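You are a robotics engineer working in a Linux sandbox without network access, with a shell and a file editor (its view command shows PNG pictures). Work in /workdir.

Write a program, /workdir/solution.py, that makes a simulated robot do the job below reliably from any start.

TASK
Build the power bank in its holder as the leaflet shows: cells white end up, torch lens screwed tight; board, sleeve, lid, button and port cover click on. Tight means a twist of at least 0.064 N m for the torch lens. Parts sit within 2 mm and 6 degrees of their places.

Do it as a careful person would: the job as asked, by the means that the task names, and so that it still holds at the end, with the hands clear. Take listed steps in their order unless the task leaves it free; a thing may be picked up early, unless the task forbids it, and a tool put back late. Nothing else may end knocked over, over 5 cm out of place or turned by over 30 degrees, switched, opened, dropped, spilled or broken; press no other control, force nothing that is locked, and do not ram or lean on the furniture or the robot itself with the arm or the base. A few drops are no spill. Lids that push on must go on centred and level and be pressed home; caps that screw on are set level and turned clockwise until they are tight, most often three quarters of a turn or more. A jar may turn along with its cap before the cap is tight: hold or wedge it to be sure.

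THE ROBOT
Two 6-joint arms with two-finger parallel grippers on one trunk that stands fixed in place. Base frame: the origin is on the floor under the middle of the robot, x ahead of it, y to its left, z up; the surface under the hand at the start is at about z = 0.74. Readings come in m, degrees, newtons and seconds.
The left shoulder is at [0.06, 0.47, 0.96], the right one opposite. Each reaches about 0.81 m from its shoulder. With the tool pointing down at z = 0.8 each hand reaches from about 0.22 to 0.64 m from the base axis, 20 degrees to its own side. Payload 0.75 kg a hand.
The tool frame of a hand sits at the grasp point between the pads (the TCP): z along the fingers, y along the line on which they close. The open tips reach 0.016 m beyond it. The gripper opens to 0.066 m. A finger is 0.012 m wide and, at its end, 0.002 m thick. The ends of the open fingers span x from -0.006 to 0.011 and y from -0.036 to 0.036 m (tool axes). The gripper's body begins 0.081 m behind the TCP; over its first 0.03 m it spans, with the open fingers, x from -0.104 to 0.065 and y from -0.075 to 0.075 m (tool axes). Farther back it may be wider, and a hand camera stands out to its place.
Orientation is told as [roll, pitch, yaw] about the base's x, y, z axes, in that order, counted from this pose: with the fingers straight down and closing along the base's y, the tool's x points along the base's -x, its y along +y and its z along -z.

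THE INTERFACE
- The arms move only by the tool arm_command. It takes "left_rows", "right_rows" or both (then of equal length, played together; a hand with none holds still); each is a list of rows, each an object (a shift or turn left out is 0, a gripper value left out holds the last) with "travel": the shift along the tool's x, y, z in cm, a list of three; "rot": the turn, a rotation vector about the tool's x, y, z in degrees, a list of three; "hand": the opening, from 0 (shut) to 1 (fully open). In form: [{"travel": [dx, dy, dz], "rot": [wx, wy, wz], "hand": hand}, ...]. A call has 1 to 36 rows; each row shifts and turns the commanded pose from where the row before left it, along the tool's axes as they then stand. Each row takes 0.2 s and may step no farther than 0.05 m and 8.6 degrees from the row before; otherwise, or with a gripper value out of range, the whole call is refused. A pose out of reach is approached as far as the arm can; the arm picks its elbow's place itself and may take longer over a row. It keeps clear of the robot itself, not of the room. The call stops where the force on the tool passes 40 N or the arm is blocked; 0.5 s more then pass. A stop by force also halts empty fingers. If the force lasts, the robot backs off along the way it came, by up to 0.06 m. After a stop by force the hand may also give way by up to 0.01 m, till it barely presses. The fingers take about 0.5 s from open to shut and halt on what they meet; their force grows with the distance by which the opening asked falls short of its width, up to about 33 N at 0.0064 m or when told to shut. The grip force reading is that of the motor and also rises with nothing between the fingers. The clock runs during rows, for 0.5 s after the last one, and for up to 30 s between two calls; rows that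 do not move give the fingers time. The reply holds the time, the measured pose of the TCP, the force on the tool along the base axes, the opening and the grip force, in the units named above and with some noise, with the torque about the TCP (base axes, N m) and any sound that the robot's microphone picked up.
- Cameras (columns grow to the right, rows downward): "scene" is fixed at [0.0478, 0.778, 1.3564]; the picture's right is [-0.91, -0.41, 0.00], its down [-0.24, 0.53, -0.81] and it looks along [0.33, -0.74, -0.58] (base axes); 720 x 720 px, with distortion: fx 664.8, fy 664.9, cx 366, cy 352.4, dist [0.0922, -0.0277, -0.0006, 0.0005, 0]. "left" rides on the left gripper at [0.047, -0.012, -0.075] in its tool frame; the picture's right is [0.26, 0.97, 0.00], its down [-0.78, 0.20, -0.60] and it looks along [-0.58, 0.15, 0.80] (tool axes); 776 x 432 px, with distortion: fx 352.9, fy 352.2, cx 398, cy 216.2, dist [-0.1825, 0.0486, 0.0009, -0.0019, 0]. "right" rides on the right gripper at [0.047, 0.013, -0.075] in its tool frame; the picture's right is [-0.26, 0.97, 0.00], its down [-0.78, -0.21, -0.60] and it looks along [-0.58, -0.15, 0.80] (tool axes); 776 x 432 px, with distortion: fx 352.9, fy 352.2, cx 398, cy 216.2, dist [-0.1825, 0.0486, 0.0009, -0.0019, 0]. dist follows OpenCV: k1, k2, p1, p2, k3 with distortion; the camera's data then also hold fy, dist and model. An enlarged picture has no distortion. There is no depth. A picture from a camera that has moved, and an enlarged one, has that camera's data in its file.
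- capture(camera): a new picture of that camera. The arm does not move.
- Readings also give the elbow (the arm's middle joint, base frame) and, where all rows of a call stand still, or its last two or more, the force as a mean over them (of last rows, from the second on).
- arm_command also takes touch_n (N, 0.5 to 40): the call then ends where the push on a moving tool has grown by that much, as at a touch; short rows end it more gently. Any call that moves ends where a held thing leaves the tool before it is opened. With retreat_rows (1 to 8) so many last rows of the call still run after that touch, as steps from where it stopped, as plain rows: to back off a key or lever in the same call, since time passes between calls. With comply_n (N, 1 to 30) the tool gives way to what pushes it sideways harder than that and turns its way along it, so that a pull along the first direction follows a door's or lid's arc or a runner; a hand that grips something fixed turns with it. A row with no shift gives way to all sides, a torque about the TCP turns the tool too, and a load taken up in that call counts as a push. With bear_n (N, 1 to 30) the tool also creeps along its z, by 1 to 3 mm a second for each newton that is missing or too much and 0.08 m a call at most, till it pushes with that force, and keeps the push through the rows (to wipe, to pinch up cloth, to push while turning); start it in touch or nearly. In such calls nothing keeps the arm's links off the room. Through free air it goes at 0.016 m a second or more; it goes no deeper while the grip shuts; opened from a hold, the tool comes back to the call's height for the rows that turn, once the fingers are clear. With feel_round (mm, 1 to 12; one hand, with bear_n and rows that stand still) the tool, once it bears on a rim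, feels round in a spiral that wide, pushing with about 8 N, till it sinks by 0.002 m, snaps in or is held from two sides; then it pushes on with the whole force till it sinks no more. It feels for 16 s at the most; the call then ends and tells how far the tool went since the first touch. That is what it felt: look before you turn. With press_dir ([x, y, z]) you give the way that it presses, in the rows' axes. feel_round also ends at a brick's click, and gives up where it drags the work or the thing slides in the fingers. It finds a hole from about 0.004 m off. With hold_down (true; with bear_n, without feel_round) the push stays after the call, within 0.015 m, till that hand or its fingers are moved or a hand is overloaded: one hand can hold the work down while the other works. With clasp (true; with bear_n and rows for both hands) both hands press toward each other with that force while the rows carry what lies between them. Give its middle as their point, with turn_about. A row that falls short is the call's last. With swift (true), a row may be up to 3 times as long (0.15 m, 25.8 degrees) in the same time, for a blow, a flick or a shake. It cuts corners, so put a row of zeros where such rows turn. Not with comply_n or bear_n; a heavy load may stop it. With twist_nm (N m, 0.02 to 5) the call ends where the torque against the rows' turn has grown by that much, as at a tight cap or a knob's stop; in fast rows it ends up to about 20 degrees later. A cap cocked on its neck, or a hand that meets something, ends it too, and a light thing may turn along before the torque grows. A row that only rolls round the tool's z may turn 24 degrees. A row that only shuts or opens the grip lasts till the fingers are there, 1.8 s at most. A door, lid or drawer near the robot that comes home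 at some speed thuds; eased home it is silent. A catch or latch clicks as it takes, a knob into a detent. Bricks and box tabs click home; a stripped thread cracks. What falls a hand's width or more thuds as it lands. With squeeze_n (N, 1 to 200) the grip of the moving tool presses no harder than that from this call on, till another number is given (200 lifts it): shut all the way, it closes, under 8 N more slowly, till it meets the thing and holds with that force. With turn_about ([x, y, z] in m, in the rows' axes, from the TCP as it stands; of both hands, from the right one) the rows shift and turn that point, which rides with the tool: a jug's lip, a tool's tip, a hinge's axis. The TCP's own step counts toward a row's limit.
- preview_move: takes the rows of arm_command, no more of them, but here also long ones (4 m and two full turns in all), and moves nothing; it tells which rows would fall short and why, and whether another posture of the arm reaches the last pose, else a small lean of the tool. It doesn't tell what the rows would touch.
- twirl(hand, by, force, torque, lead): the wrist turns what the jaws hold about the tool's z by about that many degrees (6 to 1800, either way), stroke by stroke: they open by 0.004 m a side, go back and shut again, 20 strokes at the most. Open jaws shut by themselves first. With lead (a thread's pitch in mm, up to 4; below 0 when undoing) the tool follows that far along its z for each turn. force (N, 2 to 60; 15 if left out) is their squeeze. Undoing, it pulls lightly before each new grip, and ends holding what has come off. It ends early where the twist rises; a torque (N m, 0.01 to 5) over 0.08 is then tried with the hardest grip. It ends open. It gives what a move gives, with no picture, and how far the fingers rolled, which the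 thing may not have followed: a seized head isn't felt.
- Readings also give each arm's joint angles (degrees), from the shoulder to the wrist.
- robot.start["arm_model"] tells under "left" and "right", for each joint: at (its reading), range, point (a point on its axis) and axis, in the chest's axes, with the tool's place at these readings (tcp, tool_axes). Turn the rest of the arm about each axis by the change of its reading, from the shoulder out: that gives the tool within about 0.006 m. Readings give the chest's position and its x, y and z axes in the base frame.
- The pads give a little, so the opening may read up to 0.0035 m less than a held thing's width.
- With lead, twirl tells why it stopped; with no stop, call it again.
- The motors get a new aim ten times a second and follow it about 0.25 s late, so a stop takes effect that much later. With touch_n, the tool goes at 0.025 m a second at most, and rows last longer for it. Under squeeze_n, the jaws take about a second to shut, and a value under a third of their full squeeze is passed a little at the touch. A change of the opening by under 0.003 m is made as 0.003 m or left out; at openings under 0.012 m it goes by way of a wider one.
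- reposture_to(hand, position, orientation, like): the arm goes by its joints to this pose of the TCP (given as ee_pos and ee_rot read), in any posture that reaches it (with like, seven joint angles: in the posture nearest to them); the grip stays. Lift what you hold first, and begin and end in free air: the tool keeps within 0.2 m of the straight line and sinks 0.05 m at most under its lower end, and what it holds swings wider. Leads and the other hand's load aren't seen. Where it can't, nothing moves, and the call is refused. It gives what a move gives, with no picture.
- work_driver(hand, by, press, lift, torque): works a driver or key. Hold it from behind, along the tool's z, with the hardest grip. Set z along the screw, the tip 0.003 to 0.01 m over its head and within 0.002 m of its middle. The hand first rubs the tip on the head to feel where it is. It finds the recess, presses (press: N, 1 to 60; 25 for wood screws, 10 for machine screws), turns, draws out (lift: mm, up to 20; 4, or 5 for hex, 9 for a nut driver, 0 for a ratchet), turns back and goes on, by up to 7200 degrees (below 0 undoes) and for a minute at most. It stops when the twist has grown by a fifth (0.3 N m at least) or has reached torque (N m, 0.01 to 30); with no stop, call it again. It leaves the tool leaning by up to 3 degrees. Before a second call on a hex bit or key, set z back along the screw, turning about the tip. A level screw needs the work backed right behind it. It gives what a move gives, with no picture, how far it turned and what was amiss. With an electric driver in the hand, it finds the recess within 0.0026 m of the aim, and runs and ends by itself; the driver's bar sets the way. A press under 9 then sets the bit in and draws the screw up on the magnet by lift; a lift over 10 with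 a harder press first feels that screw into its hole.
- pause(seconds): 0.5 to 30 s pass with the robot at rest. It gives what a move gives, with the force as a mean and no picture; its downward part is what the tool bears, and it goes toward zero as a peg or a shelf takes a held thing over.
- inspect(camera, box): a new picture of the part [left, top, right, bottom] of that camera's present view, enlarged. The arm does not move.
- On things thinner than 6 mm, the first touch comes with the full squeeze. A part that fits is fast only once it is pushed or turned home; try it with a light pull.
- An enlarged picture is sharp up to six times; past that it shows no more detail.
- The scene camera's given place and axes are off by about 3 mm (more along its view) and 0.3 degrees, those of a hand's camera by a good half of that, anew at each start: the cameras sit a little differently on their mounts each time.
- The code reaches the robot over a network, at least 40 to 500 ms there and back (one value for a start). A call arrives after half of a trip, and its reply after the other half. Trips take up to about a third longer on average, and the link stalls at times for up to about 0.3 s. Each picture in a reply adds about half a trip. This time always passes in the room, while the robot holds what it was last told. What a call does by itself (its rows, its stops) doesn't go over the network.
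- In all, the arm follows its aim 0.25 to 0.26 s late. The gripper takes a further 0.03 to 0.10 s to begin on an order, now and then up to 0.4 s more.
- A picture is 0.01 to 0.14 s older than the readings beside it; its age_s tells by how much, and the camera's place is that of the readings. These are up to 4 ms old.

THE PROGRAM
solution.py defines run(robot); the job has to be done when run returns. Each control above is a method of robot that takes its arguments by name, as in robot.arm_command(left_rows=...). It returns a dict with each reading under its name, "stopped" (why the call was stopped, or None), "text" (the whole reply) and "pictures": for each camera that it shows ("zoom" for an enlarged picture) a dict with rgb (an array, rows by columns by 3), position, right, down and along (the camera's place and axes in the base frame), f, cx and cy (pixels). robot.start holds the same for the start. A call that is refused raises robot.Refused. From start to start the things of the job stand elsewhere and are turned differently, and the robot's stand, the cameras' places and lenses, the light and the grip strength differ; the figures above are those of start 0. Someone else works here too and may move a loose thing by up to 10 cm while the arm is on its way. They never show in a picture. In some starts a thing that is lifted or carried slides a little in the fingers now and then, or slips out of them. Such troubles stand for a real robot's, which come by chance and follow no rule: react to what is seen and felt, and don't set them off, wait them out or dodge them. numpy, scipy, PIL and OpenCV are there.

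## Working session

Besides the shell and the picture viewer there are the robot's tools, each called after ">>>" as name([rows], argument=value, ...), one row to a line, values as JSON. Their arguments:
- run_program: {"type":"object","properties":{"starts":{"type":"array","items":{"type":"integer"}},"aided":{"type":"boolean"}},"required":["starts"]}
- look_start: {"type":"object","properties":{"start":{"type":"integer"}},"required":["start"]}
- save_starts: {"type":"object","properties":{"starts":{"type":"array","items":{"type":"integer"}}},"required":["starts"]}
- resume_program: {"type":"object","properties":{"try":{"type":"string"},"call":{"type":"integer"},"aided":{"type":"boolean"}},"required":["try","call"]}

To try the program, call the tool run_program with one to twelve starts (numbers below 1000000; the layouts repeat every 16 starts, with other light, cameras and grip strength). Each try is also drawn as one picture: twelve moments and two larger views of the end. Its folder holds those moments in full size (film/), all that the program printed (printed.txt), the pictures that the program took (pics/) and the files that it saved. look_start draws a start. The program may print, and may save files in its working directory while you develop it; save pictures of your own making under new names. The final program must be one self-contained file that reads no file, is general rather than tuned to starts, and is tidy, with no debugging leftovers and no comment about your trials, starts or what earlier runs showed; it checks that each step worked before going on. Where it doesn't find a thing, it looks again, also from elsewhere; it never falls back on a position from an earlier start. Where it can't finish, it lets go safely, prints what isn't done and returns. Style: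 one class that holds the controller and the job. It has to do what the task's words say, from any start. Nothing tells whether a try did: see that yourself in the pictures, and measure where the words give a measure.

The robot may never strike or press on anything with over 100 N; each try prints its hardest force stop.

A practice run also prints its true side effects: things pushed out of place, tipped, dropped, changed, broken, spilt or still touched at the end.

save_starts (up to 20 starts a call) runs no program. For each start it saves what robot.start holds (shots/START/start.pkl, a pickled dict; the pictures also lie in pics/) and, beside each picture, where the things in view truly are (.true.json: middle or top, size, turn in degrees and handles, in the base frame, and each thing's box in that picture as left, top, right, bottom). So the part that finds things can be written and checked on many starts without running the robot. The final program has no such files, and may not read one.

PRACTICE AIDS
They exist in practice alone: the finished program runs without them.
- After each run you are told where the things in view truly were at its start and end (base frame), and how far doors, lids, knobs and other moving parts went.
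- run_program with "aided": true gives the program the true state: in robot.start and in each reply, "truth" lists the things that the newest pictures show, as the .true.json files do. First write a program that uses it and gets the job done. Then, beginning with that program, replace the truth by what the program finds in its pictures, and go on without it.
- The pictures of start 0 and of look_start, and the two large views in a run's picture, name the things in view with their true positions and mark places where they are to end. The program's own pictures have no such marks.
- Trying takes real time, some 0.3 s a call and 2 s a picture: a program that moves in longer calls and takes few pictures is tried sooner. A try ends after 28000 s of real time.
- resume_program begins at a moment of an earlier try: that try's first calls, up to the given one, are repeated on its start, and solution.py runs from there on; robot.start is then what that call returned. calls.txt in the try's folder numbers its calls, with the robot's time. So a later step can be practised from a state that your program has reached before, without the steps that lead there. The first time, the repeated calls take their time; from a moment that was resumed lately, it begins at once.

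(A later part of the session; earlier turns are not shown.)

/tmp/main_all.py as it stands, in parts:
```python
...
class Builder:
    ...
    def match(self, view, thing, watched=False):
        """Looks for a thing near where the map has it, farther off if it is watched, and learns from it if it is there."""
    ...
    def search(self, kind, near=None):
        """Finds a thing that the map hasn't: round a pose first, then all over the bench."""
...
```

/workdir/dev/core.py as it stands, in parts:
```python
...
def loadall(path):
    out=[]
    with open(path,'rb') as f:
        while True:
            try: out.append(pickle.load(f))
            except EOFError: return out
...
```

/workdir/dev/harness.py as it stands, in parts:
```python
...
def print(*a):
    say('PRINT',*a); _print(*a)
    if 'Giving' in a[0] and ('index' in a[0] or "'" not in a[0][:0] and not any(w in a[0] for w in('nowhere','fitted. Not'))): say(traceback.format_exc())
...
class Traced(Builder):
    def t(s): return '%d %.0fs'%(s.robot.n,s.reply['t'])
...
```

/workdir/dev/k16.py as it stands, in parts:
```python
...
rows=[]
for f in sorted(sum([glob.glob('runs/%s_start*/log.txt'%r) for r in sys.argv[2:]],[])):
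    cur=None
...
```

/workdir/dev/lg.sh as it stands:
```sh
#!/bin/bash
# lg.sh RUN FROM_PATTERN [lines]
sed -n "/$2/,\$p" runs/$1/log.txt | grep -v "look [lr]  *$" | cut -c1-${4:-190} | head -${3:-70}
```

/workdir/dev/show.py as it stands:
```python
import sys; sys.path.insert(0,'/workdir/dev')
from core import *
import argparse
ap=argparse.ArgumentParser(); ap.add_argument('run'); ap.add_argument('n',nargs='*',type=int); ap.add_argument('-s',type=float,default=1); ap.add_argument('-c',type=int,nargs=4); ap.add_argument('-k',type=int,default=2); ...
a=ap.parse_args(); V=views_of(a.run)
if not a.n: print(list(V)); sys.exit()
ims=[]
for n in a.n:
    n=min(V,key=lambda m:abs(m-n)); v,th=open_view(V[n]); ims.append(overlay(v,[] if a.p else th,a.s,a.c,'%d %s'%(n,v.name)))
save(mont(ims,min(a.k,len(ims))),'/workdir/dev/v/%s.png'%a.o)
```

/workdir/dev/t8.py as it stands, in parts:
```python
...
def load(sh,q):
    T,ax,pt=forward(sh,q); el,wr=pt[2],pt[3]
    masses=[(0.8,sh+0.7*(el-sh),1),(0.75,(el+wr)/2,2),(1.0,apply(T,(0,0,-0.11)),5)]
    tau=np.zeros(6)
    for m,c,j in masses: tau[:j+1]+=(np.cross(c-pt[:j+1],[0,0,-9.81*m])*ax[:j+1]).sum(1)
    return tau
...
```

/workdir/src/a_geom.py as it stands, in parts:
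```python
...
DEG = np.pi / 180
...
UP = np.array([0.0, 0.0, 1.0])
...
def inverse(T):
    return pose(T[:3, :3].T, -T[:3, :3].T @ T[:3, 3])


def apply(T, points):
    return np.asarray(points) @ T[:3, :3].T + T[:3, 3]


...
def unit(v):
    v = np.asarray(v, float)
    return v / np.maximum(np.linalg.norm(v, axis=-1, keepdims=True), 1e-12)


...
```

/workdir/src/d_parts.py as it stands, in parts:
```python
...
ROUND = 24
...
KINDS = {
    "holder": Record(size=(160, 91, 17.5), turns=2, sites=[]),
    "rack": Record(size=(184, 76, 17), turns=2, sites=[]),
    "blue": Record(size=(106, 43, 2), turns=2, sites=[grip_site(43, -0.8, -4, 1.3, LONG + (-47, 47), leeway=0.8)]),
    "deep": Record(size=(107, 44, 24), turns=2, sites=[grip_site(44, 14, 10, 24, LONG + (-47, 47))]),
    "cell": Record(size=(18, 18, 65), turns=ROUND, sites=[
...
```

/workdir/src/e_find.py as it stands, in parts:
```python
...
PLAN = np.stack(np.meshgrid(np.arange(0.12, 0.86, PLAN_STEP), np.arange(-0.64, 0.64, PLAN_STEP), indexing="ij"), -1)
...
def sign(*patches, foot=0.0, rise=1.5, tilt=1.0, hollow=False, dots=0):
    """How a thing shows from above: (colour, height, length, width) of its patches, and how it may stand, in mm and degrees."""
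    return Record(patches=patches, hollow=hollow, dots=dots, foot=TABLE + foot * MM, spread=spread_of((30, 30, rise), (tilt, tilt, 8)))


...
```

View /workdir/dev/v/a.png

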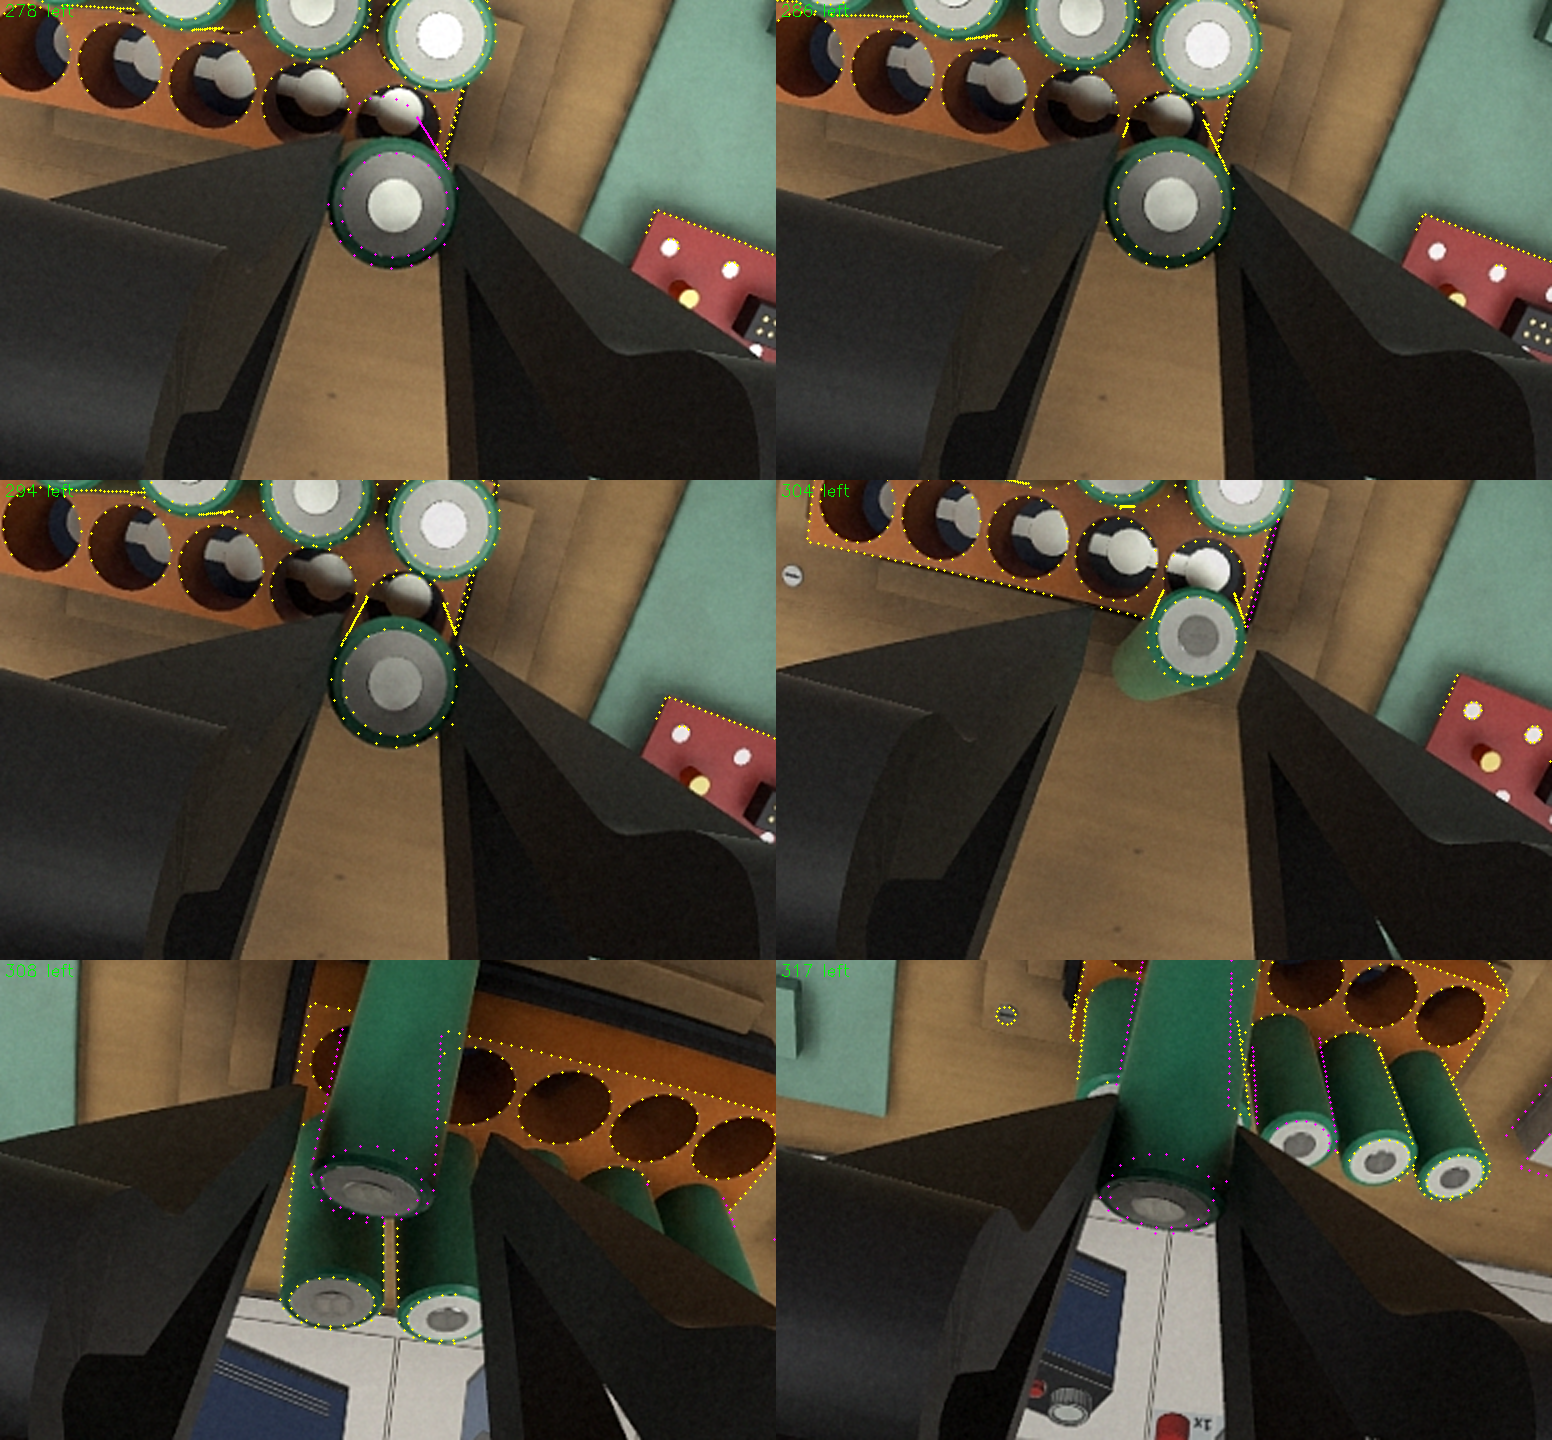

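```bash
cd /workdir; cat > dev/k17.py <<'E'
import re,sys,glob,pickle,os
sys.path.insert(0,'/workdir/dev')
from core import *
kind=sys.argv[1]
for f in sorted(sum([glob.glob('runs/%s_start*/log.txt'%r) for r in sys.argv[2:]],[])):
    on=False; out=[]
    for l in open(f):
        m=re.match(r'(\d+) (\d+)s PLAN (\w+) .* (left|right) (direct\S*|relay).* lean (-?\d+) at (\S+)',l)
        if m:
            on=m[3]==kind and m[5]!='relay'
            if on: head='%s%s%s'%(m[4][0],m[6],m[7])
        if not on: continue
        if ' attach ' in l: out.append('\n   '+head)
        m=re.match(r'    f \d+ \[(\S+) (\S+) (\S+)',l)
        if m: out.append('%.0f'%float(m[3]) if float(m[3])>10 else m[3])
        m=re.search(r'hand\[\S+ \S+ \S+ \S+ (\S+)',l)
        if m and out and ' look ' in l: out.append('<%.0f>'%float(m[1]))
        if 'push' in l: out.append('P'+l.split()[1])
        if 'snap' in l and '!' in l: out.append('SNAP')
        if ' REL ' in l: out.append('REL'+l[l.index('['):].strip())
    if out:
        ck=os.path.dirname(f)+'/ck_%s.pkl'%kind; s=''
        if os.path.exists(ck) and kind=='sleeve':
            n,d,_=pickle.load(open(ck,'rb')); T={t.kind:t.pose for t in d['things']}
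            s=' '.join('%s%s'%(k,((inverse(T['holder'])@T[k])[:2,3]*1000).round(1)) for k in('deep','shallow','board') if k in T)
        print(f[5:17],s,' '.join(out))
E
python3 dev/k17.py sleeve 028 027 026 2>&1 | cut -c1-700
```

```text
026_start16/ deep[-0.8  3.3] shallow[-3.   1.8] board[-2.9  1.9] 
   l-8[0.0 <0> <-0> <-0> 65 <1> <1> <2> <2>
027_start32/ deep[ -90.1 -128.1] shallow[ 435.6 -154.6] board[154.5  37.9] 
   l-8[0.0 <-0> <-0> <0> 59 52 44 34 30 23 28 <0> 16 8.3 8.3 <-0> 11 11 11 11 11 11 11 7.3 7.5 7.1 7.7 8.9 <2> 7.1 7.2 2.7 2.6 2.6 3.0 9.2 <2> 6.8 6.9 6.5 2.2 SNAP 0.9 1.1 1.2 REL[-1.8 1.8 0.5 0.8 0.1 -0.1] sd [0.1 0.2 0.2 0.2 0.0 0.0]
027_start33/ deep[ -42.5 -121.1] shallow[454.6 -84.7] board[356.2 183.1] 
   l48[30.0 <0> <0> 69 <0> 58 49 40 30 23 25 <-0> 15 6.7 7.0 <0> 1.9 1.5 1.7 1.5 0.7 SNAP -0.7 -0.3 -0.9 REL[2.1 -1.0 0.4 -0.3 -1.7 0.1] sd [0.1 0.2 0.2 0.1 0.1 0.1]
027_start34/ deep[ 25.3 -83.4] shallow[336.  -91.1] board[233.   57.7] 
   r40[0.0 <0> <0> <0> 58 54 44 32 23 25 <0> 15 5.8 8.2 <0> 4.1 4.0 4.3 4.1 4.2 4.0 3.4 0.4 -0.0 -3.3 -2.5 7.4 <-0> -0.3 -0.6 1.5 -0.5 -0.7 -0.9 2.3 <0> -1.5 -0.1 -0.6 -3.0 -3.3 -4.6 -1.2 8.5 <0> 3.2 2.8 3.3 2.8 2.8 2.3 6.9 <1> 1.6 1.7 1.6 1.6 1.7 1.2 1.1 0.5 -1.8 0.3 9.0 <2> 2.7 3.0 3.1 3.0 2.6 2.5 5.8 <3> 3.3 3.5 3.4 2.4 2.1 2.0 0.1 2.3 4.6
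027_start35/ deep[-207.5 -113.8] shallow[ 369.3 -128.3] board[178.7  10.2] 
   r40[15.0 <0> <0> 68 <0> 62 53 44 33 22 26 <0> 14 5.3 7.7 <1> -2.3 -2.4 -2.4 -0.0 0.3 0.3 2.8 <-0> 4.8 4.7 1.6 0.1 SNAP -0.8 -0.8 3.7 REL[-0.2 0.5 1.0 -0.1 -0.0 0.1] sd [0.2 0.2 0.2 0.1 0.1 0.0]
027_start36/ deep[  12.5 -103.9] shallow[ 366.2 -119.8] board[322.6 183. ] 
   r40[15.0 <0> <0> <0> 60 50 40 34 21 23 <0> 14 10 10 <-0> 10 10 10.0 9.8 9.7 9.6 9.1 <-2> 8.7 8.2 7.4 7.2 7.1 7.1 8.9 <-3> 8.9 8.7 8.1 7.7 7.7 7.7 9.1 <-4> 7.4 7.1 7.3 6.9 6.8 6.8 7.2 <-5> 7.3 5.4 SNAP 3.2 5.3 5.8 REL[3.5 1.4 4.3 1.3 -3.0 0.1] sd [0.2 0.2 0.2 0.1 0.1 0.0]
027_start37/ deep[ 25.  -93.2] shallow[ 336.2 -119.6] board[40.4 61.4] 
   l16[0.0 <0> <0> <0> 62 57 49 40 32 23 24 <0> 15 8.1 8.2 <0> 2.1 1.8 1.0 -0.2 -0.5 -0.5 6.0 <-2> 3.4 3.2 2.9 2.6 0.6 0.9 4.5 <-1> 3.6 3.2 3.4 3.2 2.7 3.1 2.7 1.8 1.0 -0.1 0.2 6.7 <-3> 3.1 3.1 3.2 2.7 2.4 1.9 0.6 1.0 1.4 REL[-5.8 1.8 1.9 1.9 3.0 0.2] sd [0.1 0.2 0.3 0.2 0.1 0.1]
027_start38/ deep[ -40.9 -106.8] shallow[ 328.4 -105.2] board[163.2  55.3] 
   l-8[0.0 <0> <0> <-0> 59 52 49 42 34 26 24 <-0> 17 11 9.6 <0> -0.6 -0.5 -0.4 -0.4 -0.4 -0.3 5.0 <0> 4.3 4.7 5.1 5.0 5.0 4.9 4.7 4.6 3.6 -3.4 7.6 <0> 3.2 2.5 2.5 2.5 0.9 0.4 3.6 <0> 0.6 0.3 -0.2 -0.7 -2.5 -2.8 8.6 <0> -0.3 0.1 -1.2 -3.2 -3.7 -3.8 -10.5 -9.4 8.8 <0> -0.3 -0.7 -4.7 -5.2 -5.4 -8.0 -7.5 -7.7 REL[-0.5 1.0 5.3 -1.4 2.8 0.2] sd [0.1 0.2 0.3 0.2 0.1 0.1]
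027_start39/ deep[ -50.  -107.8] shallow[ 426.3 -123.4] board[189.7  54.1] 
   l48[15.0 <0> <0> 69 <0> 58 52 39 29 27 <0> 12 8.7 <0> -0.2 -3.2 -3.3 -3.3 -3.2 -2.8 3.9 <0> 1.2 1.1 1.4 1.2 1.0 0.8 4.4 <-1> 2.8 2.9 3.1 3.0 3.0 2.9 6.6 <-2> 1.7 1.4 1.2 2.4 1.5 1.6 7.0 <-1> 1.7 1.9 1.9 2.3 2.4 2.2 1.6 SNAP 0.8 0.5 -0.0 REL[2.9 -0.4 0.3 -1.2 -0.0 0.0] sd [0.0 0.2 0.2 0.1 0.0 0.0]
027_start40/ deep[  3.4 -91.6] shallow[ 321.2 -147.9] board[157.2  38.1] 
   r16[0.0 <0> <0> <0> 59 49 39 37 32 24 28 <0> 15 7.2 9.7 <0> 4.5 3.5 2.2 1.5 0.9 5.0 6.1 <-1> 6.7 6.7 6.7 6.7 6.6 6.7 7.5 <-1> 6.8 6.5 6.2 2.4 -2.2 -1.7 7.8 <0> 5.3 5.4 3.7 3.5 2.9 2.6 7.0 <-0> 6.2 5.7 5.2 4.8 3.4 3.8 11 <-1> 3.0 2.8 2.4 2.7 2.8 2.8 12 <-1> 2.2 2.2 2.1 2.0 2.5 2.0 7.7 <0> 3.5 0.5 0.9 0.9 1.3 1.9 7.3 <1> 3.0 1.9 -2.0 SNAP -2.8 -2.3 -1.1 REL[-4.5 -0.2 0.6 -0.4 0.3 0.6] sd [0.2 0.1 0.1 0.1 0.1 0.0]
027_start41/ deep[ -23.  -177.5] shallow[343.1 -57.2] board[291.8  78.6] 
   r40[30.0 
   r40[30.0 <0> <-1> <-2> 68 69 <-3> 68 69 <-6> 68 <-6> <-7> <-7> 69
027_start45/ deep[   6.8 -130.8] shallow[ 301.2 -117.6] board[143.3   4.3] 
   l-40[-15.0 <-0> <-0> <-0> 64 59 52 45 37 31 25 25 <-0> 15 7.8 7.9 <-0> 5.0 4.7 4.8 4.9 4.8 4.5 6.5 <0> 4.9 4.9 4.9 5.1 5.1 5.1 8.6 <-0> 4.9 4.7 4.3 2.4 -2.7 -2.8 9.3 <-0> -0.7 0.2 -1.3 -1.2 -0.2 0.4 6.4 <-0> 0.5 1.9 0.3 3.0 0.1 0.8 4.7 <-0> 1.0 0.6 -1.7 -2.2 -2.8 -5.0 -3.4 8.9 <-0> 3.3 2.4 2.1 1.8 -4.0 -4.7 -4.8 -6.4 -5.8 7.6 <-0> 0.3 2.1 -0.0 0.1 -5.3 -5.6 -5.9 -7.6 -6.9 -7.0 REL[0.9 -2.7 3.2 4.8 0.2 1.2] sd [0.2 0.4 0.2 0.3 0.1 0.1]
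028_start48/ deep[0.1 2.3] shallow[-1.6  3.9] board[-1.2  3.9] 
   l-8[0.0 <-0> <-0> <-0> 58 49 42 33 24 26 <-0> 18 11 14 <-0> 5.1 5.0 1.1 P32 SNAP -1.5 REL[-0.4 -0.2 -0.4 -0.0 0.1 0.0] snapped
028_start50/ deep[-1.  -0.9] shallow[-1.  -1.1] board[-1.2 -0.8] 
   r40[0.0 <0> <0> <0> 61 60 56 45 37 28 28 <0> 19 11 10 <0> 1.5 P32 SNAP 0.3 REL[-0.1 -0.7 0.1 0.0 -0.1 -0.1] snapped
028_start54/ deep[-0.5  0.1] shallow[-0.1 -1.2] board[ 0.1 -1.8] 
   l-8[0.0 <0> <0> <0> 61 52 44 38 33 27 25 <0> 18 12 9.7 <0> 1.3 P32 SNAP -0.4 REL[0.5 -1.3 -0.4 0.2 0.0 0.0] snapped
028_start57/ deep[0.7 2.3] shallow[0.8 2.9] board[-0.1  3.6] 
   r40[30.0 <0> <0> <0> 64 64 64 66 <0> 64 64 64 <-0> 64 64 64 67 <-0> 64 64 64 68 <-1> 64 65 65 67 <-1> 65 65 65 <-2> <-2> 65 65 65 67 <-2> 65 65 65 65 68 <-2> 64 64 63 66 <-1> 63 62 55 46 35 27 28 <1> 15 7.8 10 <5> 22 5.0 -0.0 5.5 4.0 3.9 <6> 1.9 1.9 1.8 1.7 P32 1.9 REL[-7.1 -0.7 0.1 1.3 -0.1 0.3] 
   l-8[0.0 <-0> <-0> <-0> 64 64 64 <-1> 64 63 62 <-3> 64 64 64 <-3> 63 60 56 53 45 39 32 29 28 <-3> 24 24 24 24 24 24 24 <-6> 14 10 10 <-9> 3.9 3.6 P32 3.2 <-9> 3.5 3.6 3.5 4.6 <-10> 3.8 P32 -1.9 REL[-6.0 -0.3 -1.0 2.2 0.2 0.4] 
   l-8[0.0
028_start61/ deep[ 0.3 -0.7] shallow[ 0.6 -1.9] board[-0.3 -2.2] 
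   l8[0.0 <-0> <-0> <-0> 64 59 53 48 42 36 30 25 30 <-0> 17 10.0 11 <-0> 1.7 P32 SNAP -1.7 REL[0.2 -1.0 0.0 0.2 -0.0 0.1] snapped
```

```bash
cd /workdir; dev/lg.sh 028_start54 "PLAN lid" 200 150 | grep -vE "^    [fp]|steer|stroke|attach lens" | head -75
```

```text
515 1059s PLAN lid [489.6 -237.7 739.9 -0.3 -0.1 -112.5] right direct cost 6.1 lean 32 at [42.0 0.0 11.6] cpu 0.2
519 1080s look r holder?:207/0.38/7 sleeve:183/0.92/1 
519 1080s PLAN lid [489.6 -237.7 739.9 -0.3 -0.1 -112.5] right direct cost 6.2 lean 32 at [42.0 0.0 11.6] cpu 0.2
521 1088s look r lid:187/0.97/2 
523 1091s look r lid:141/1.00/3 
525 1093s look r lid:111/0.98/1 
527 1098s attach lid width 50.7 30.3
529 1099s look r lid:89/1.00/2 hand[2.0 0.2 -0.7 0.2 -0.4 -0.4]
531 1108s look r sleeve?:0/0.00/0 lid:90/1.00/8 hand[2.7 0.2 -0.9 0.1 3.0 -0.2]
533 1110s look r sleeve?:0/0.00/0 lid:89/1.00/1 hand[2.5 0.2 -0.8 0.2 1.9 -0.3]
   push 32
543 1126s look r sleeve:22/1.00/0 lid:135/0.99/0 
543 1126s REL lid [-0.4 -1.5 1.0 0.1 -0.1 -0.0] 
547 1146s look l sleeve:49/0.78/4 lid:172/0.74/2 
   push 32
   ! 552 ['heard: snap']
556 1161s look l sleeve:54/0.69/1 lid:199/0.76/0 
556 1161s SEC lid True [-0.4 -0.1 -3.0 0.3 0.1 0.2]
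556 1161s PLAN lens [320.7 346.2 738.8 -0.1 0.2 -0.2] left direct cost 0.4 lean 0 at [0.0 0.0 8.2] cpu 0.4
558 1165s look l rack?:97/0.13/8 lid:178/0.78/0 
558 1165s PLAN lens [320.7 346.2 738.8 -0.1 0.2 -0.2] left direct cost 0.4 lean 0 at [0.0 0.0 8.2] cpu 0.3
560 1172s look l rack?:163/0.18/43 lid?:0/0.00/0 lens:72/0.93/1 
562 1175s look l rack?:151/0.02/1 lens:72/0.93/1 
564 1178s look l rack?:78/0.00/0 lens:72/0.89/1 
568 1184s look l rack?:110/0.01/0 lens:56/0.86/1 hand[0.2 -0.3 -2.0 -0.3 -0.6 -0.0]
570 1192s look l rack?:95/0.12/8 lid?:65/0.42/2 lens:56/0.79/0 hand[0.2 -0.4 -2.0 -0.4 -0.9 -0.0]
572 1194s look l rack?:93/0.14/8 lid?:61/0.46/1 lens:56/0.84/0 hand[0.2 -0.4 -2.1 -0.4 -1.2 -0.0]
   push 0
577 1202s look l rack?:105/0.17/9 lid:86/0.59/2 lens:72/0.97/5 
577 1202s REL lens [0.2 -0.8 4.1 -0.2 -0.5 0.0] 
579 1207s look l rack?:69/0.38/8 lid:117/0.79/1 lens:72/0.94/1 
588 1233s look l rack?:73/0.37/4 lid:120/0.77/7 lens:72/0.86/3 
597 1259s look l rack?:72/0.38/5 lid:120/0.78/3 lens:72/0.93/2 
605 1282s look l rack?:72/0.39/6 lid:119/0.81/5 lens:72/0.93/2 
613 1306s look l rack?:75/0.40/6 lid:96/0.78/0 lens:72/0.93/1 
622 1332s look l rack?:72/0.39/5 lid:123/0.80/0 lens:72/0.92/1 
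629 1354s look l rack?:68/0.37/7 lid:120/0.81/2 lens:67/0.96/1 
   ! 632 ['stopped in row 4 (left hand): the torque grew by the amount asked; the commanded pose is now the measured one']
637 1368s look l rack?:70/0.41/5 lid:99/0.73/1 lens:72/0.94/1 
   ! 643 ['stopped in row 5 (left hand): the torque grew by the amount asked; the commanded pose is now the measured one']
646 1386s SEC lens True [0.0 0.0 0.0 0.0 0.0 -0.0]
646 1386s PLAN cover [401.1 228.1 740.2 -1.1 2.6 74.7] left direct cost 3.4 lean -8 at [0.0 0.0 6.6] cpu 0.1
648 1389s look l rack?:137/0.13/1 lid?:149/0.48/1 cover:30/0.97/0 
648 1389s PLAN cover [401.1 228.1 740.2 -1.1 2.6 74.7] left direct cost 3.4 lean -8 at [0.0 0.0 6.6] cpu 0.1
650 1397s look l rack?:179/0.40/37 lid?:0/0.00/0 cover:76/1.00/1 
652 1399s look l rack?:109/0.40/27 lid?:0/0.00/0 cover:96/0.90/1 
654 1402s look l rack?:74/0.09/13 cover:96/0.95/6 
657 1409s attach cover width 26.9 30.1
659 1410s look l rack?:92/0.41/13 lid?:0/0.00/0 cover?:53/0.47/0 hand[0.0 0.0 0.0 0.0 0.0 0.0]
661 1413s look l rack?:111/0.30/22 lid?:0/0.00/0 cover:53/0.60/2 hand[-0.1 2.3 1.4 -4.3 -0.2 -0.4]
663 1419s look l rack?:133/0.14/1 lid?:99/0.54/1 cover:53/0.58/2 hand[-0.1 0.6 0.7 -2.3 -0.3 -0.3]
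665 1422s look l rack?:128/0.13/1 lid?:101/0.49/2 cover:55/1.00/1 hand[-0.7 -2.3 -2.5 6.1 -2.8 0.9]
   push 9
672 1433s look l rack?:165/0.13/1 lid?:101/0.44/1 cover:55/1.00/0 hand[-0.8 -2.3 -2.5 6.0 -3.2 1.1]
676 1440s look l rack?:160/0.16/1 lid:149/0.56/9 cover:55/1.00/0 hand[-0.8 -2.2 -2.4 5.7 -3.2 1.1]
   push 26
685 1454s look l rack?:202/0.13/2 lid?:165/0.35/2 cover:69/0.90/13 
685 1454s REL cover [0.9 -3.2 0.4 -0.8 3.3 -2.3] 
685 1454s PLAN cover [477.1 62.8 843.9 3.4 0.7 -93.8] NONE cpu 1.0
PRINT Trying again: no hand can bring the cover to its place.
686 1458s ROUND cover [477.1 62.8 843.9 3.4 0.7 -93.8]
688 1464s look l rack?:295/0.30/19 lid:219/0.81/2 
690 1467s look l rack?:257/0.16/7 lid:218/0.78/1 
692 1470s look l rack?:210/0.14/11 lid:209/0.71/3 
694 1472s look l rack?:167/0.11/12 lid:214/0.80/1 
696 1475s look l rack?:128/0.13/12 lid:234/0.76/3 
696 1475s FOUND [360.2 -453.1 742.2 -0.7 0.2 94.0] cpu 2
696 1475s PLAN cover [360.2 -453.1 742.2 -0.7 0.2 94.0] right direct cost 5.2 lean 40 at [0.0 0.0 6.9] cpu 0.1
699 1491s look r cover:68/0.93/6 
701 1493s look r cover:68/0.93/2 
703 1496s look r cover:68/0.90/1 
PRINT Trying again: the fingers don't get round the cover.
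716 1524s ROUND cover [357.5 -448.3 740.2 -0.4 0.2 93.2]
718 1532s look r lid?:0/0.00/0 
726 1555s FOUND [342.5 -430.1 749.3 2.3 0.5 1.4] cpu 1
```

```bash
cd /workdir; python3 dev/show.py runs/028_start54 556 570 648 659 665 676 685 690 -k 2 -s 2 -c 200 40 588 256
```

```text
(no output)
```

View /workdir/dev/v/a.png

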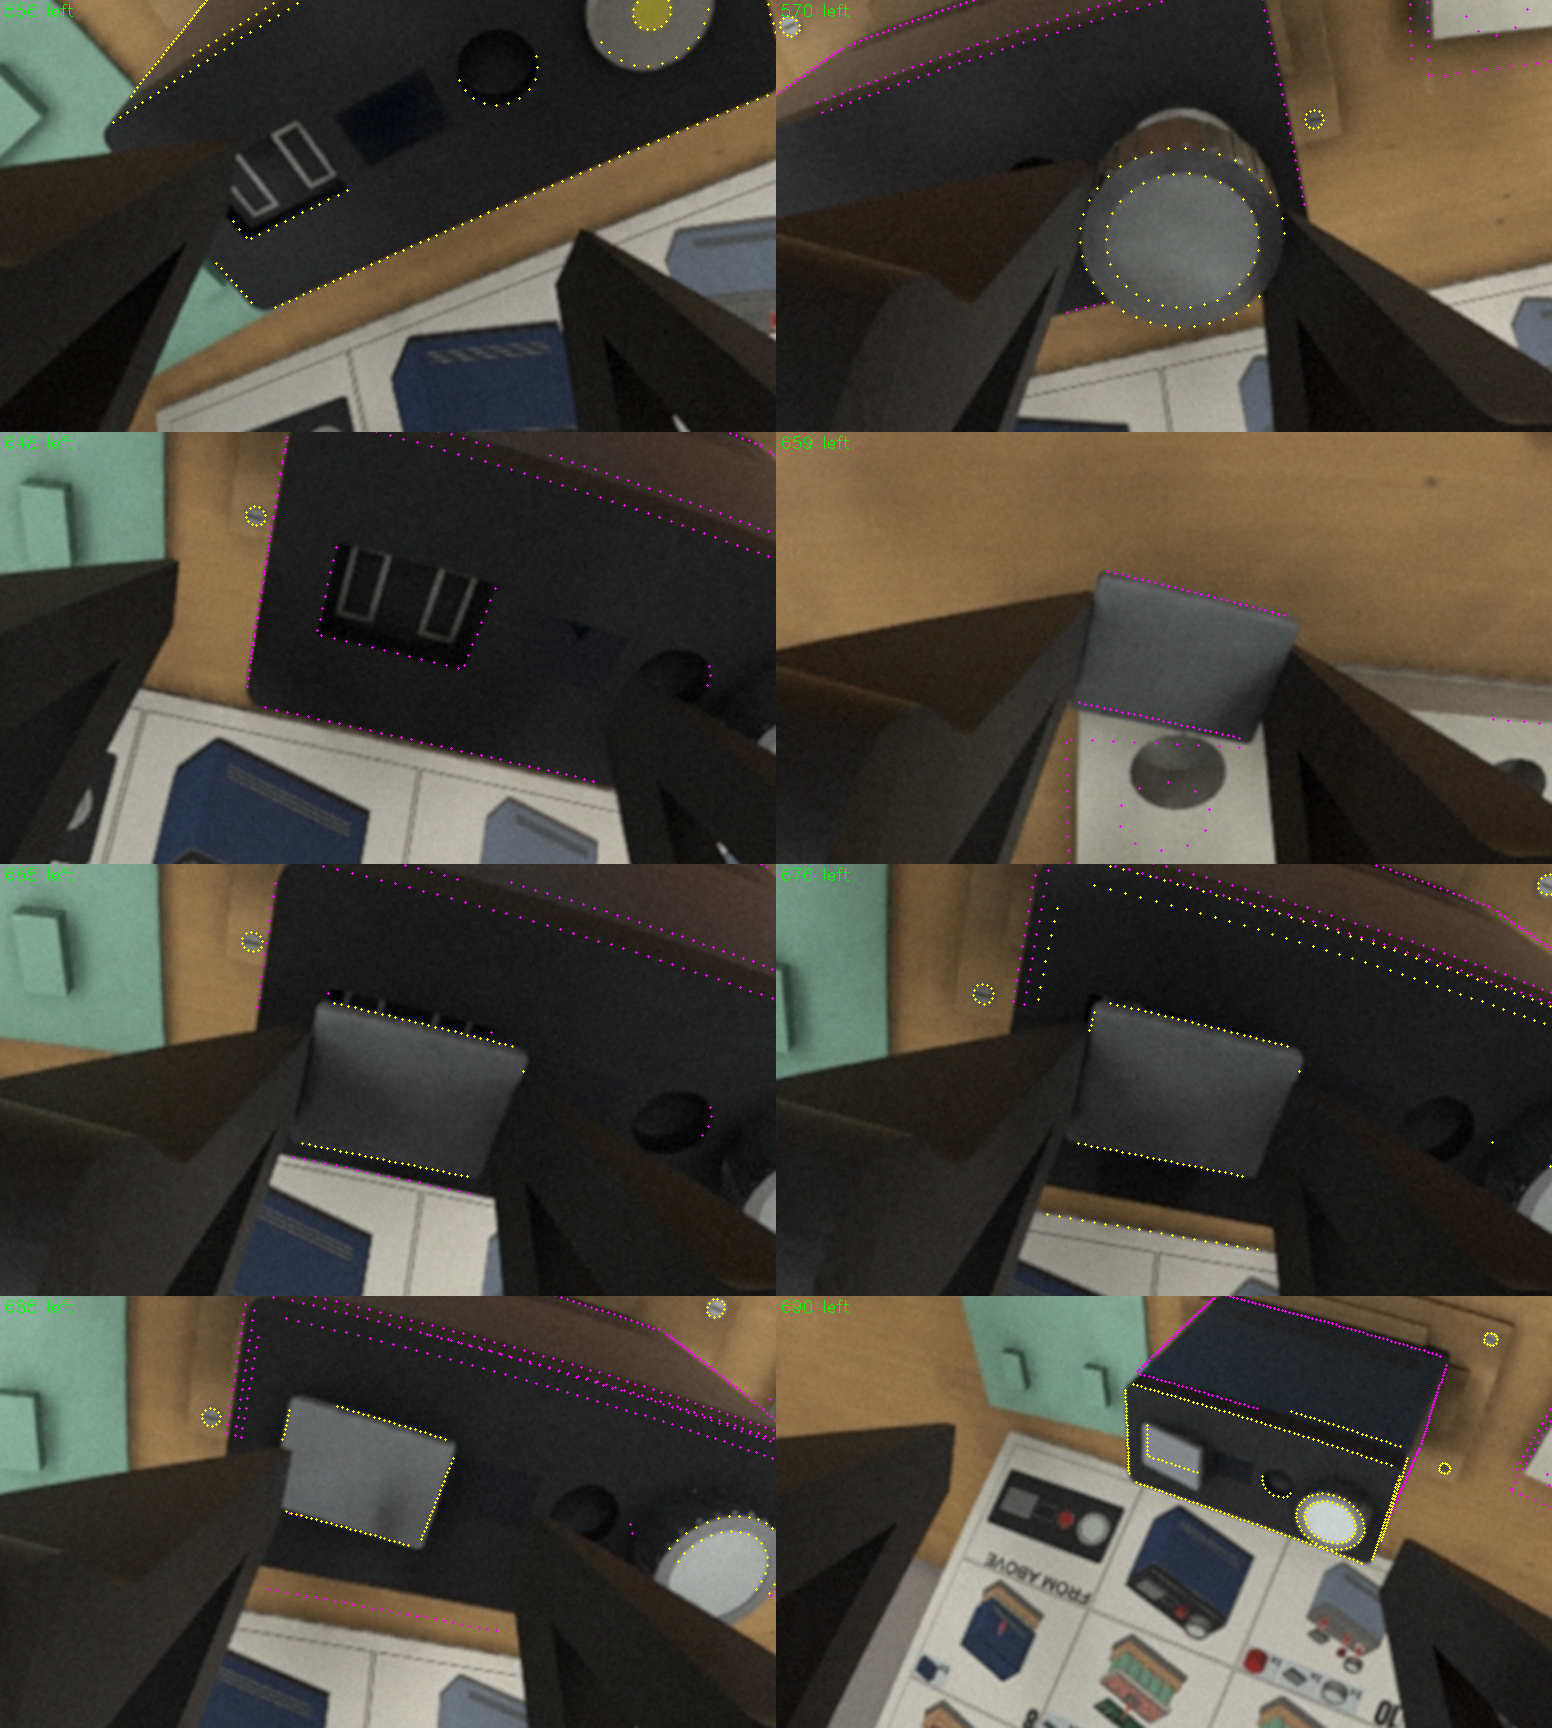

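```bash
cd /workdir; cat dev/core.py; cat > dev/k18.py <<'E'
import sys; sys.path.insert(0,'/workdir/dev')
from core import *
import collections
D=collections.defaultdict(list)
for d in sorted(glob.glob('runs/028_start*')):
    prev=None; k=0
    for n,name,vp,w,mount,things in loadall(d+'/views.pkl'):
        held=[t for t in things if t[3]]
        if not held: k=0; continue
        k+=1
        kind,T,good,_=held[0]
        if k!=3 or not good: continue
        H=inverse(vp@inverse(mount))@T
        y=H[1,:3]  # tool y in the part's axes
        if KINDS[kind].turns==ROUND: a=(np.arcsin(y[2])/DEG,0); off=apply(H,(0,0,KINDS[kind].sites[0].tip+0.003))[1]
        else:
            j=np.argmax(np.abs(y[:2])); a=(np.arcsin(y[2])/DEG,np.arcsin(y[1-j]*np.sign(y[j]))/DEG); off=apply(H,(0,0,KINDS[kind].sites[0].tip+0.002))[1]
        D[kind].append((d[-2:]+name[0],*a,off*1000))
for k,v in D.items():
    a=np.array([x[1:] for x in v]); print(k,len(v),'mean',a.mean(0).round(2),'sd',a.std(0).round(2),'max',np.abs(a).max(0).round(1))
for k in('cell','deep','blue','cover'):
    g=collections.defaultdict(list)
    for x in D[k]: g[x[0]].append(x[1:])
    print(k,' | '.join('%s %s±%s'%(s,np.mean(v,0).round(1),np.std(v,0).round(1)[[0,2]]) if k=='cell' else '%s %s'%(s,np.mean(v,0).round(1)) for s,v in g.items()))
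E
python3 dev/k18.py
```

```text
import glob,os,sys,json,pickle
for _f in ['src/a_geom.py','src/b_shapes.py','dev/shapes2.py','src/c_vision.py','src/d_parts.py']+sorted(glob.glob('/workdir/src/e_*.py')):
    _p=os.path.join('/workdir',_f); exec(compile(open(_p).read(),_p,'exec'))
open('/tmp/main_all.py','w').write(open('/workdir/src/f_main.py').read()+open('/workdir/src/g_job.py').read())
exec(compile(open('/tmp/main_all.py').read(),'/tmp/main_all.py','exec'))
sys.path.insert(0,'/workdir/dev')
from mont import mont
np.set_printoptions(suppress=True,precision=2,linewidth=200)
U6=np.r_[[1000]*3,[1/DEG]*3]
def fmt(v): return '['+' '.join('%.1f'%x for x in v)+']'
def fp(T): return fmt(np.r_[T[:3,3]*1000,rotation_vector(T[:3,:3]@rot_z(-yaw_of(T)))[:2]/DEG,yaw_of(T)/DEG])
def loadall(path):
    out=[]
    with open(path,'rb') as f:
        while True:
            try: out.append(pickle.load(f))
            except EOFError: return out
def rundir(r):
    c=sorted(glob.glob('/workdir/runs/%03d_*'%int(r))) if str(r).isdigit() else [r]
    return c[0]
def load_pic(png):
    p=json.load(open(png[:-4]+'.json')); p['rgb']=cv2.imread(png)[:,:,::-1].copy(); return p
def views_of(r):
    """call number -> (view, things)"""
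    d=rundir(r); tape=loadall(d+'/tape.pkl'); shots=[t for t in tape if t[1] in('capture','inspect')]
    pngs=[p for p in sorted(glob.glob(d+'/pics/*.png'),key=lambda p:int(os.path.basename(p).split('_')[0])) if not os.path.basename(p).startswith('000')]
    pngs=pngs[len(pngs)-len(shots):] if len(pngs)>=len(shots) else pngs
    file={t[0]:p for t,p in zip(shots,pngs)}
    out={}
    for n,name,P,w,mount,things in loadall(d+'/views.pkl'):
        if n in file: out[n]=(file[n],name,P,w,mount,things)
    return out
def open_view(rec):
    f,name,P,w,mount,things=rec
    v=make_view(load_pic(f),finger_screens(w,mount)); v.pose=P; v.name=name; v.width=w; v.mount=mount
    return v,[Record(kind=k,pose=T,shape=SHAPES[k],good=g,held=h) for k,T,g,h in things]
def overlay(v,things,scale=2,crop=None,label=''):
    im=np.clip(v.rgb,0,255).astype(np.uint8)[:,:,::-1]
    x0,y0,x1,y1=crop or (0,0,*v.size)
    im=cv2.resize(im[y0:y1,x0:x1],None,fx=scale,fy=scale,interpolation=cv2.INTER_CUBIC)
    for t in things:
        e=outline(v,t,[s for o in things if o is not t for s in placed_solids(o)])
        if e is None: continue
        col=(0,255,255) if getattr(t,'good',True) else (255,0,255)
        for p in ((e.pixels-(x0,y0)+0.5)*scale-0.5): cv2.circle(im,(int(round(p[0])),int(round(p[1]))),0 if scale<1.5 else 1,col,-1)
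    cv2.putText(im,label,(4,16),0,0.55,(0,255,0),1)
    return im
def save(im,path='/workdir/dev/v/a.png'):
    if os.path.exists(path): os.remove(path)
    cv2.imwrite(path,im)
blue 12 mean [-1.24  0.1   0.16] sd [3.27 0.22 0.38] max [10.1  0.4  0.6]
deep 12 mean [-0.07  0.11  0.25] sd [0.22 0.4  0.38] max [0.6 1.3 0.9]
cell 112 mean [0.4  0.   0.13] sd [0.67 0.   0.32] max [1.6 0.  1. ]
shallow 12 mean [0.02 0.01 0.2 ] sd [0.3  0.34 0.48] max [0.6 0.6 0.8]
red 8 mean [-0.07 -0.08  0.04] sd [0.64 0.22 0.29] max [1.1 0.6 0.4]
board 11 mean [0.37 2.69 6.55] sd [ 1.57  8.21 13.74] max [ 4.  28.6 38. ]
sleeve 9 mean [-0.07  0.09  0.13] sd [0.59 0.16 0.49] max [1.2 0.4 1. ]
lid 4 mean [0.12 0.12 0.06] sd [0.16 0.56 0.52] max [0.4 1.  0.8]
lens 3 mean [0.03 0.   0.08] sd [0.33 0.   0.28] max [0.4 0.  0.3]
cover 2 mean [ 0.86 -0.14 -0.32] sd [0.39 0.31 0.37] max [1.3 0.4 0.7]
cell 48l [-0.2  0.  -0.2]±[0.7 0.3] | 49l [0.6 0.  0.5]±[0.5 0.2] | 50l [0.3 0.  0.5]±[0.6 0.1] | 51l [ 0.5  0.  -0.1]±[0.5 0.4] | 52l [-0.   0.   0.1]±[0.6 0.1] | 53l [0.7 0.  0. ]±[0.8 0.1] | 54l [1.  0.  0.3]±[0.3 0.1] | 56r [0.8 0.  0.2]±[0.4 0.5] | 56l [-0.1  0.  -0. ]±[0.3 0.1] | 57l [ 0.5  0.  -0.2]±[0.6 0.1] | 58l [0.3 0.  0.2]±[0.6 0.3] | 61l [0.7 0.  0.5]±[0.5 0.1]
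deep 48l [-0.   0.2 -0.1] | 49l [0.2 0.  0.3] | 50l [ 0.1 -0.1  0.4] | 51l [-0.6  0.1 -0.4] | 52l [-0.1  0.3  0.5] | 53l [ 0.  -0.3  0.2] | 54l [-0.   0.1  0.4] | 56r [-0.3  0.1  0.8] | 57l [ 0.2 -0.2 -0.4] | 58l [-0.   1.3  0. ] | 61l [ 0.  -0.2  0.4]
blue 48l [1.1 0.2 0.1] | 49l [-2.9  0.4  0.3] | 50l [-1.1 -0.   0.4] | 51l [-1.1 -0.2 -0.4] | 52r [-10.1   0.1   0.2] | 53l [-0.  -0.1  0.2] | 54l [-1.1 -0.2  0.4] | 55r [ 1.1  0.2 -0.6] | 56r [-2.7 -0.1  0.6] | 57l [ 4.4  0.4 -0.4] | 58l [-1.   0.3  0.6] | 61l [-1.3  0.2  0.5]
cover 48l [ 1.3  0.2 -0.7] | 54l [ 0.5 -0.4  0. ]
```

```bash
cd /workdir; cat > dev/k19.py <<'E'
import sys,re; sys.path.insert(0,'/workdir/dev')
from core import *
R=[]
for d in sorted(glob.glob('runs/028_start*')+glob.glob('runs/026_start*')):
    V={r[0]:r for r in loadall(d+'/views.pkl')}
    fs=[]; lean=None
    for l in open(d+'/log.txt'):
        m=re.match(r'(\d+) (\d+)s PLAN (\w+) .* (left|right) (direct\S*|relay).* lean (-?\d+) at',l)
        if m: fs=[]; lean=int(m[6]); ok=m[3]=='cell' and m[5]!='relay'
        m=re.match(r'    f (\d+) \[(\S+) (\S+) (\S+)',l)
        if m: fs.append((int(m[1]),)+tuple(map(float,m.groups()[1:])))
        if ' REL cell' in l and ok and 2<len(fs)<14:
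            n=max(k for k in V if k<fs[-1][0]); _,name,vp,w,mount,things=V[n]
            tool=vp@inverse(mount); T=[t[1] for t in things if t[3]][0]; deep=[t[1] for t in things if t[0]=='deep'][0]
            H=inverse(tool)@T; y=unit((deep[:3,:3].T@tool[:3,1])*(1,1,0)); x=np.cross(UP,y)
            inside=np.array([f[1:] for f in fs if f[3]<20.5][-3:])
            off=inside.mean(0)*(1,1,0)
            R.append((int(d[-2:]),lean,len(fs),H[1,2]/DEG,apply(H,(0,0,0.058))[1]*1000,H[1,3]*1000,off@y,off@x))
R=np.array(R); print(len(R))
for k,name in((3,'tilt'),(4,'top y'),(5,'foot y')):
    print(name,'corr %.2f'%np.corrcoef(R[:,k],R[:,6])[0,1],'slope',np.polyfit(R[:,k],R[:,6],1))
print('y off sd',R[:,6].std(),'mean',R[:,6].mean(),'x off',R[:,7].mean(),R[:,7].std(), 'after',(R[:,6]-R[:,5]).std(),(R[:,6]-R[:,5]).mean())
for lean in np.unique(R[:,1]):
    r=R[R[:,1]==lean]; print(lean,len(r),r[:,2:].mean(0).round(2),r[:,2:].std(0).round(2))
E
python3 dev/k19.py
```

```text
112
tilt corr -0.08 slope [-0.07 -0.03]
top y corr -0.08 slope [-0.14 -0.03]
foot y corr 0.04 slope [ 0.04 -0.04]
y off sd 0.6580883628431243 mean -0.04778282596002654 x off 0.18018966217456667 1.1801413771534417 after 0.9187892319634947 0.17457969456614736
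-56.0 1 [ 5.    0.64  0.45 -0.2  -2.23  2.5 ] [0. 0. 0. 0. 0. 0.]
-24.0 6 [ 5.5   0.42  0.3  -0.12  0.07 -0.72] [3.2  0.78 0.24 0.81 0.38 1.75]
-16.0 6 [ 4.83  1.1   0.23 -0.89 -0.17  0.84] [1.21 0.43 0.42 0.45 0.61 0.97]
-8.0 24 [ 5.25  0.39 -0.01 -0.4   0.26  0.42] [2.65 0.52 0.42 0.49 0.68 1.01]
0.0 42 [ 4.33  0.24  0.04 -0.21 -0.15  0.34] [1.7  0.77 0.39 0.72 0.54 1.15]
8.0 13 [ 4.15  0.22  0.34  0.12 -0.2   0.43] [2.07 0.76 0.29 0.67 0.63 0.72]
16.0 5 [ 5.6   0.72  0.22 -0.51  0.01 -0.81] [1.74 0.52 0.34 0.37 0.92 0.83]
24.0 4 [ 4.75 -0.51  0.01  0.53  0.21 -0.97] [1.3  0.17 0.19 0.03 0.31 0.58]
32.0 7 [ 5.   -0.21 -0.07  0.14  0.17 -0.78] [1.41 0.15 0.11 0.25 0.42 0.85]
40.0 3 [ 3.33  0.99  0.08 -0.93 -0.13 -0.32] [0.47 0.17 0.22 0.05 0.52 0.14]
48.0 1 [ 4.   -0.33  0.02  0.35 -1.23  1.46] [0. 0. 0. 0. 0. 0.]
```

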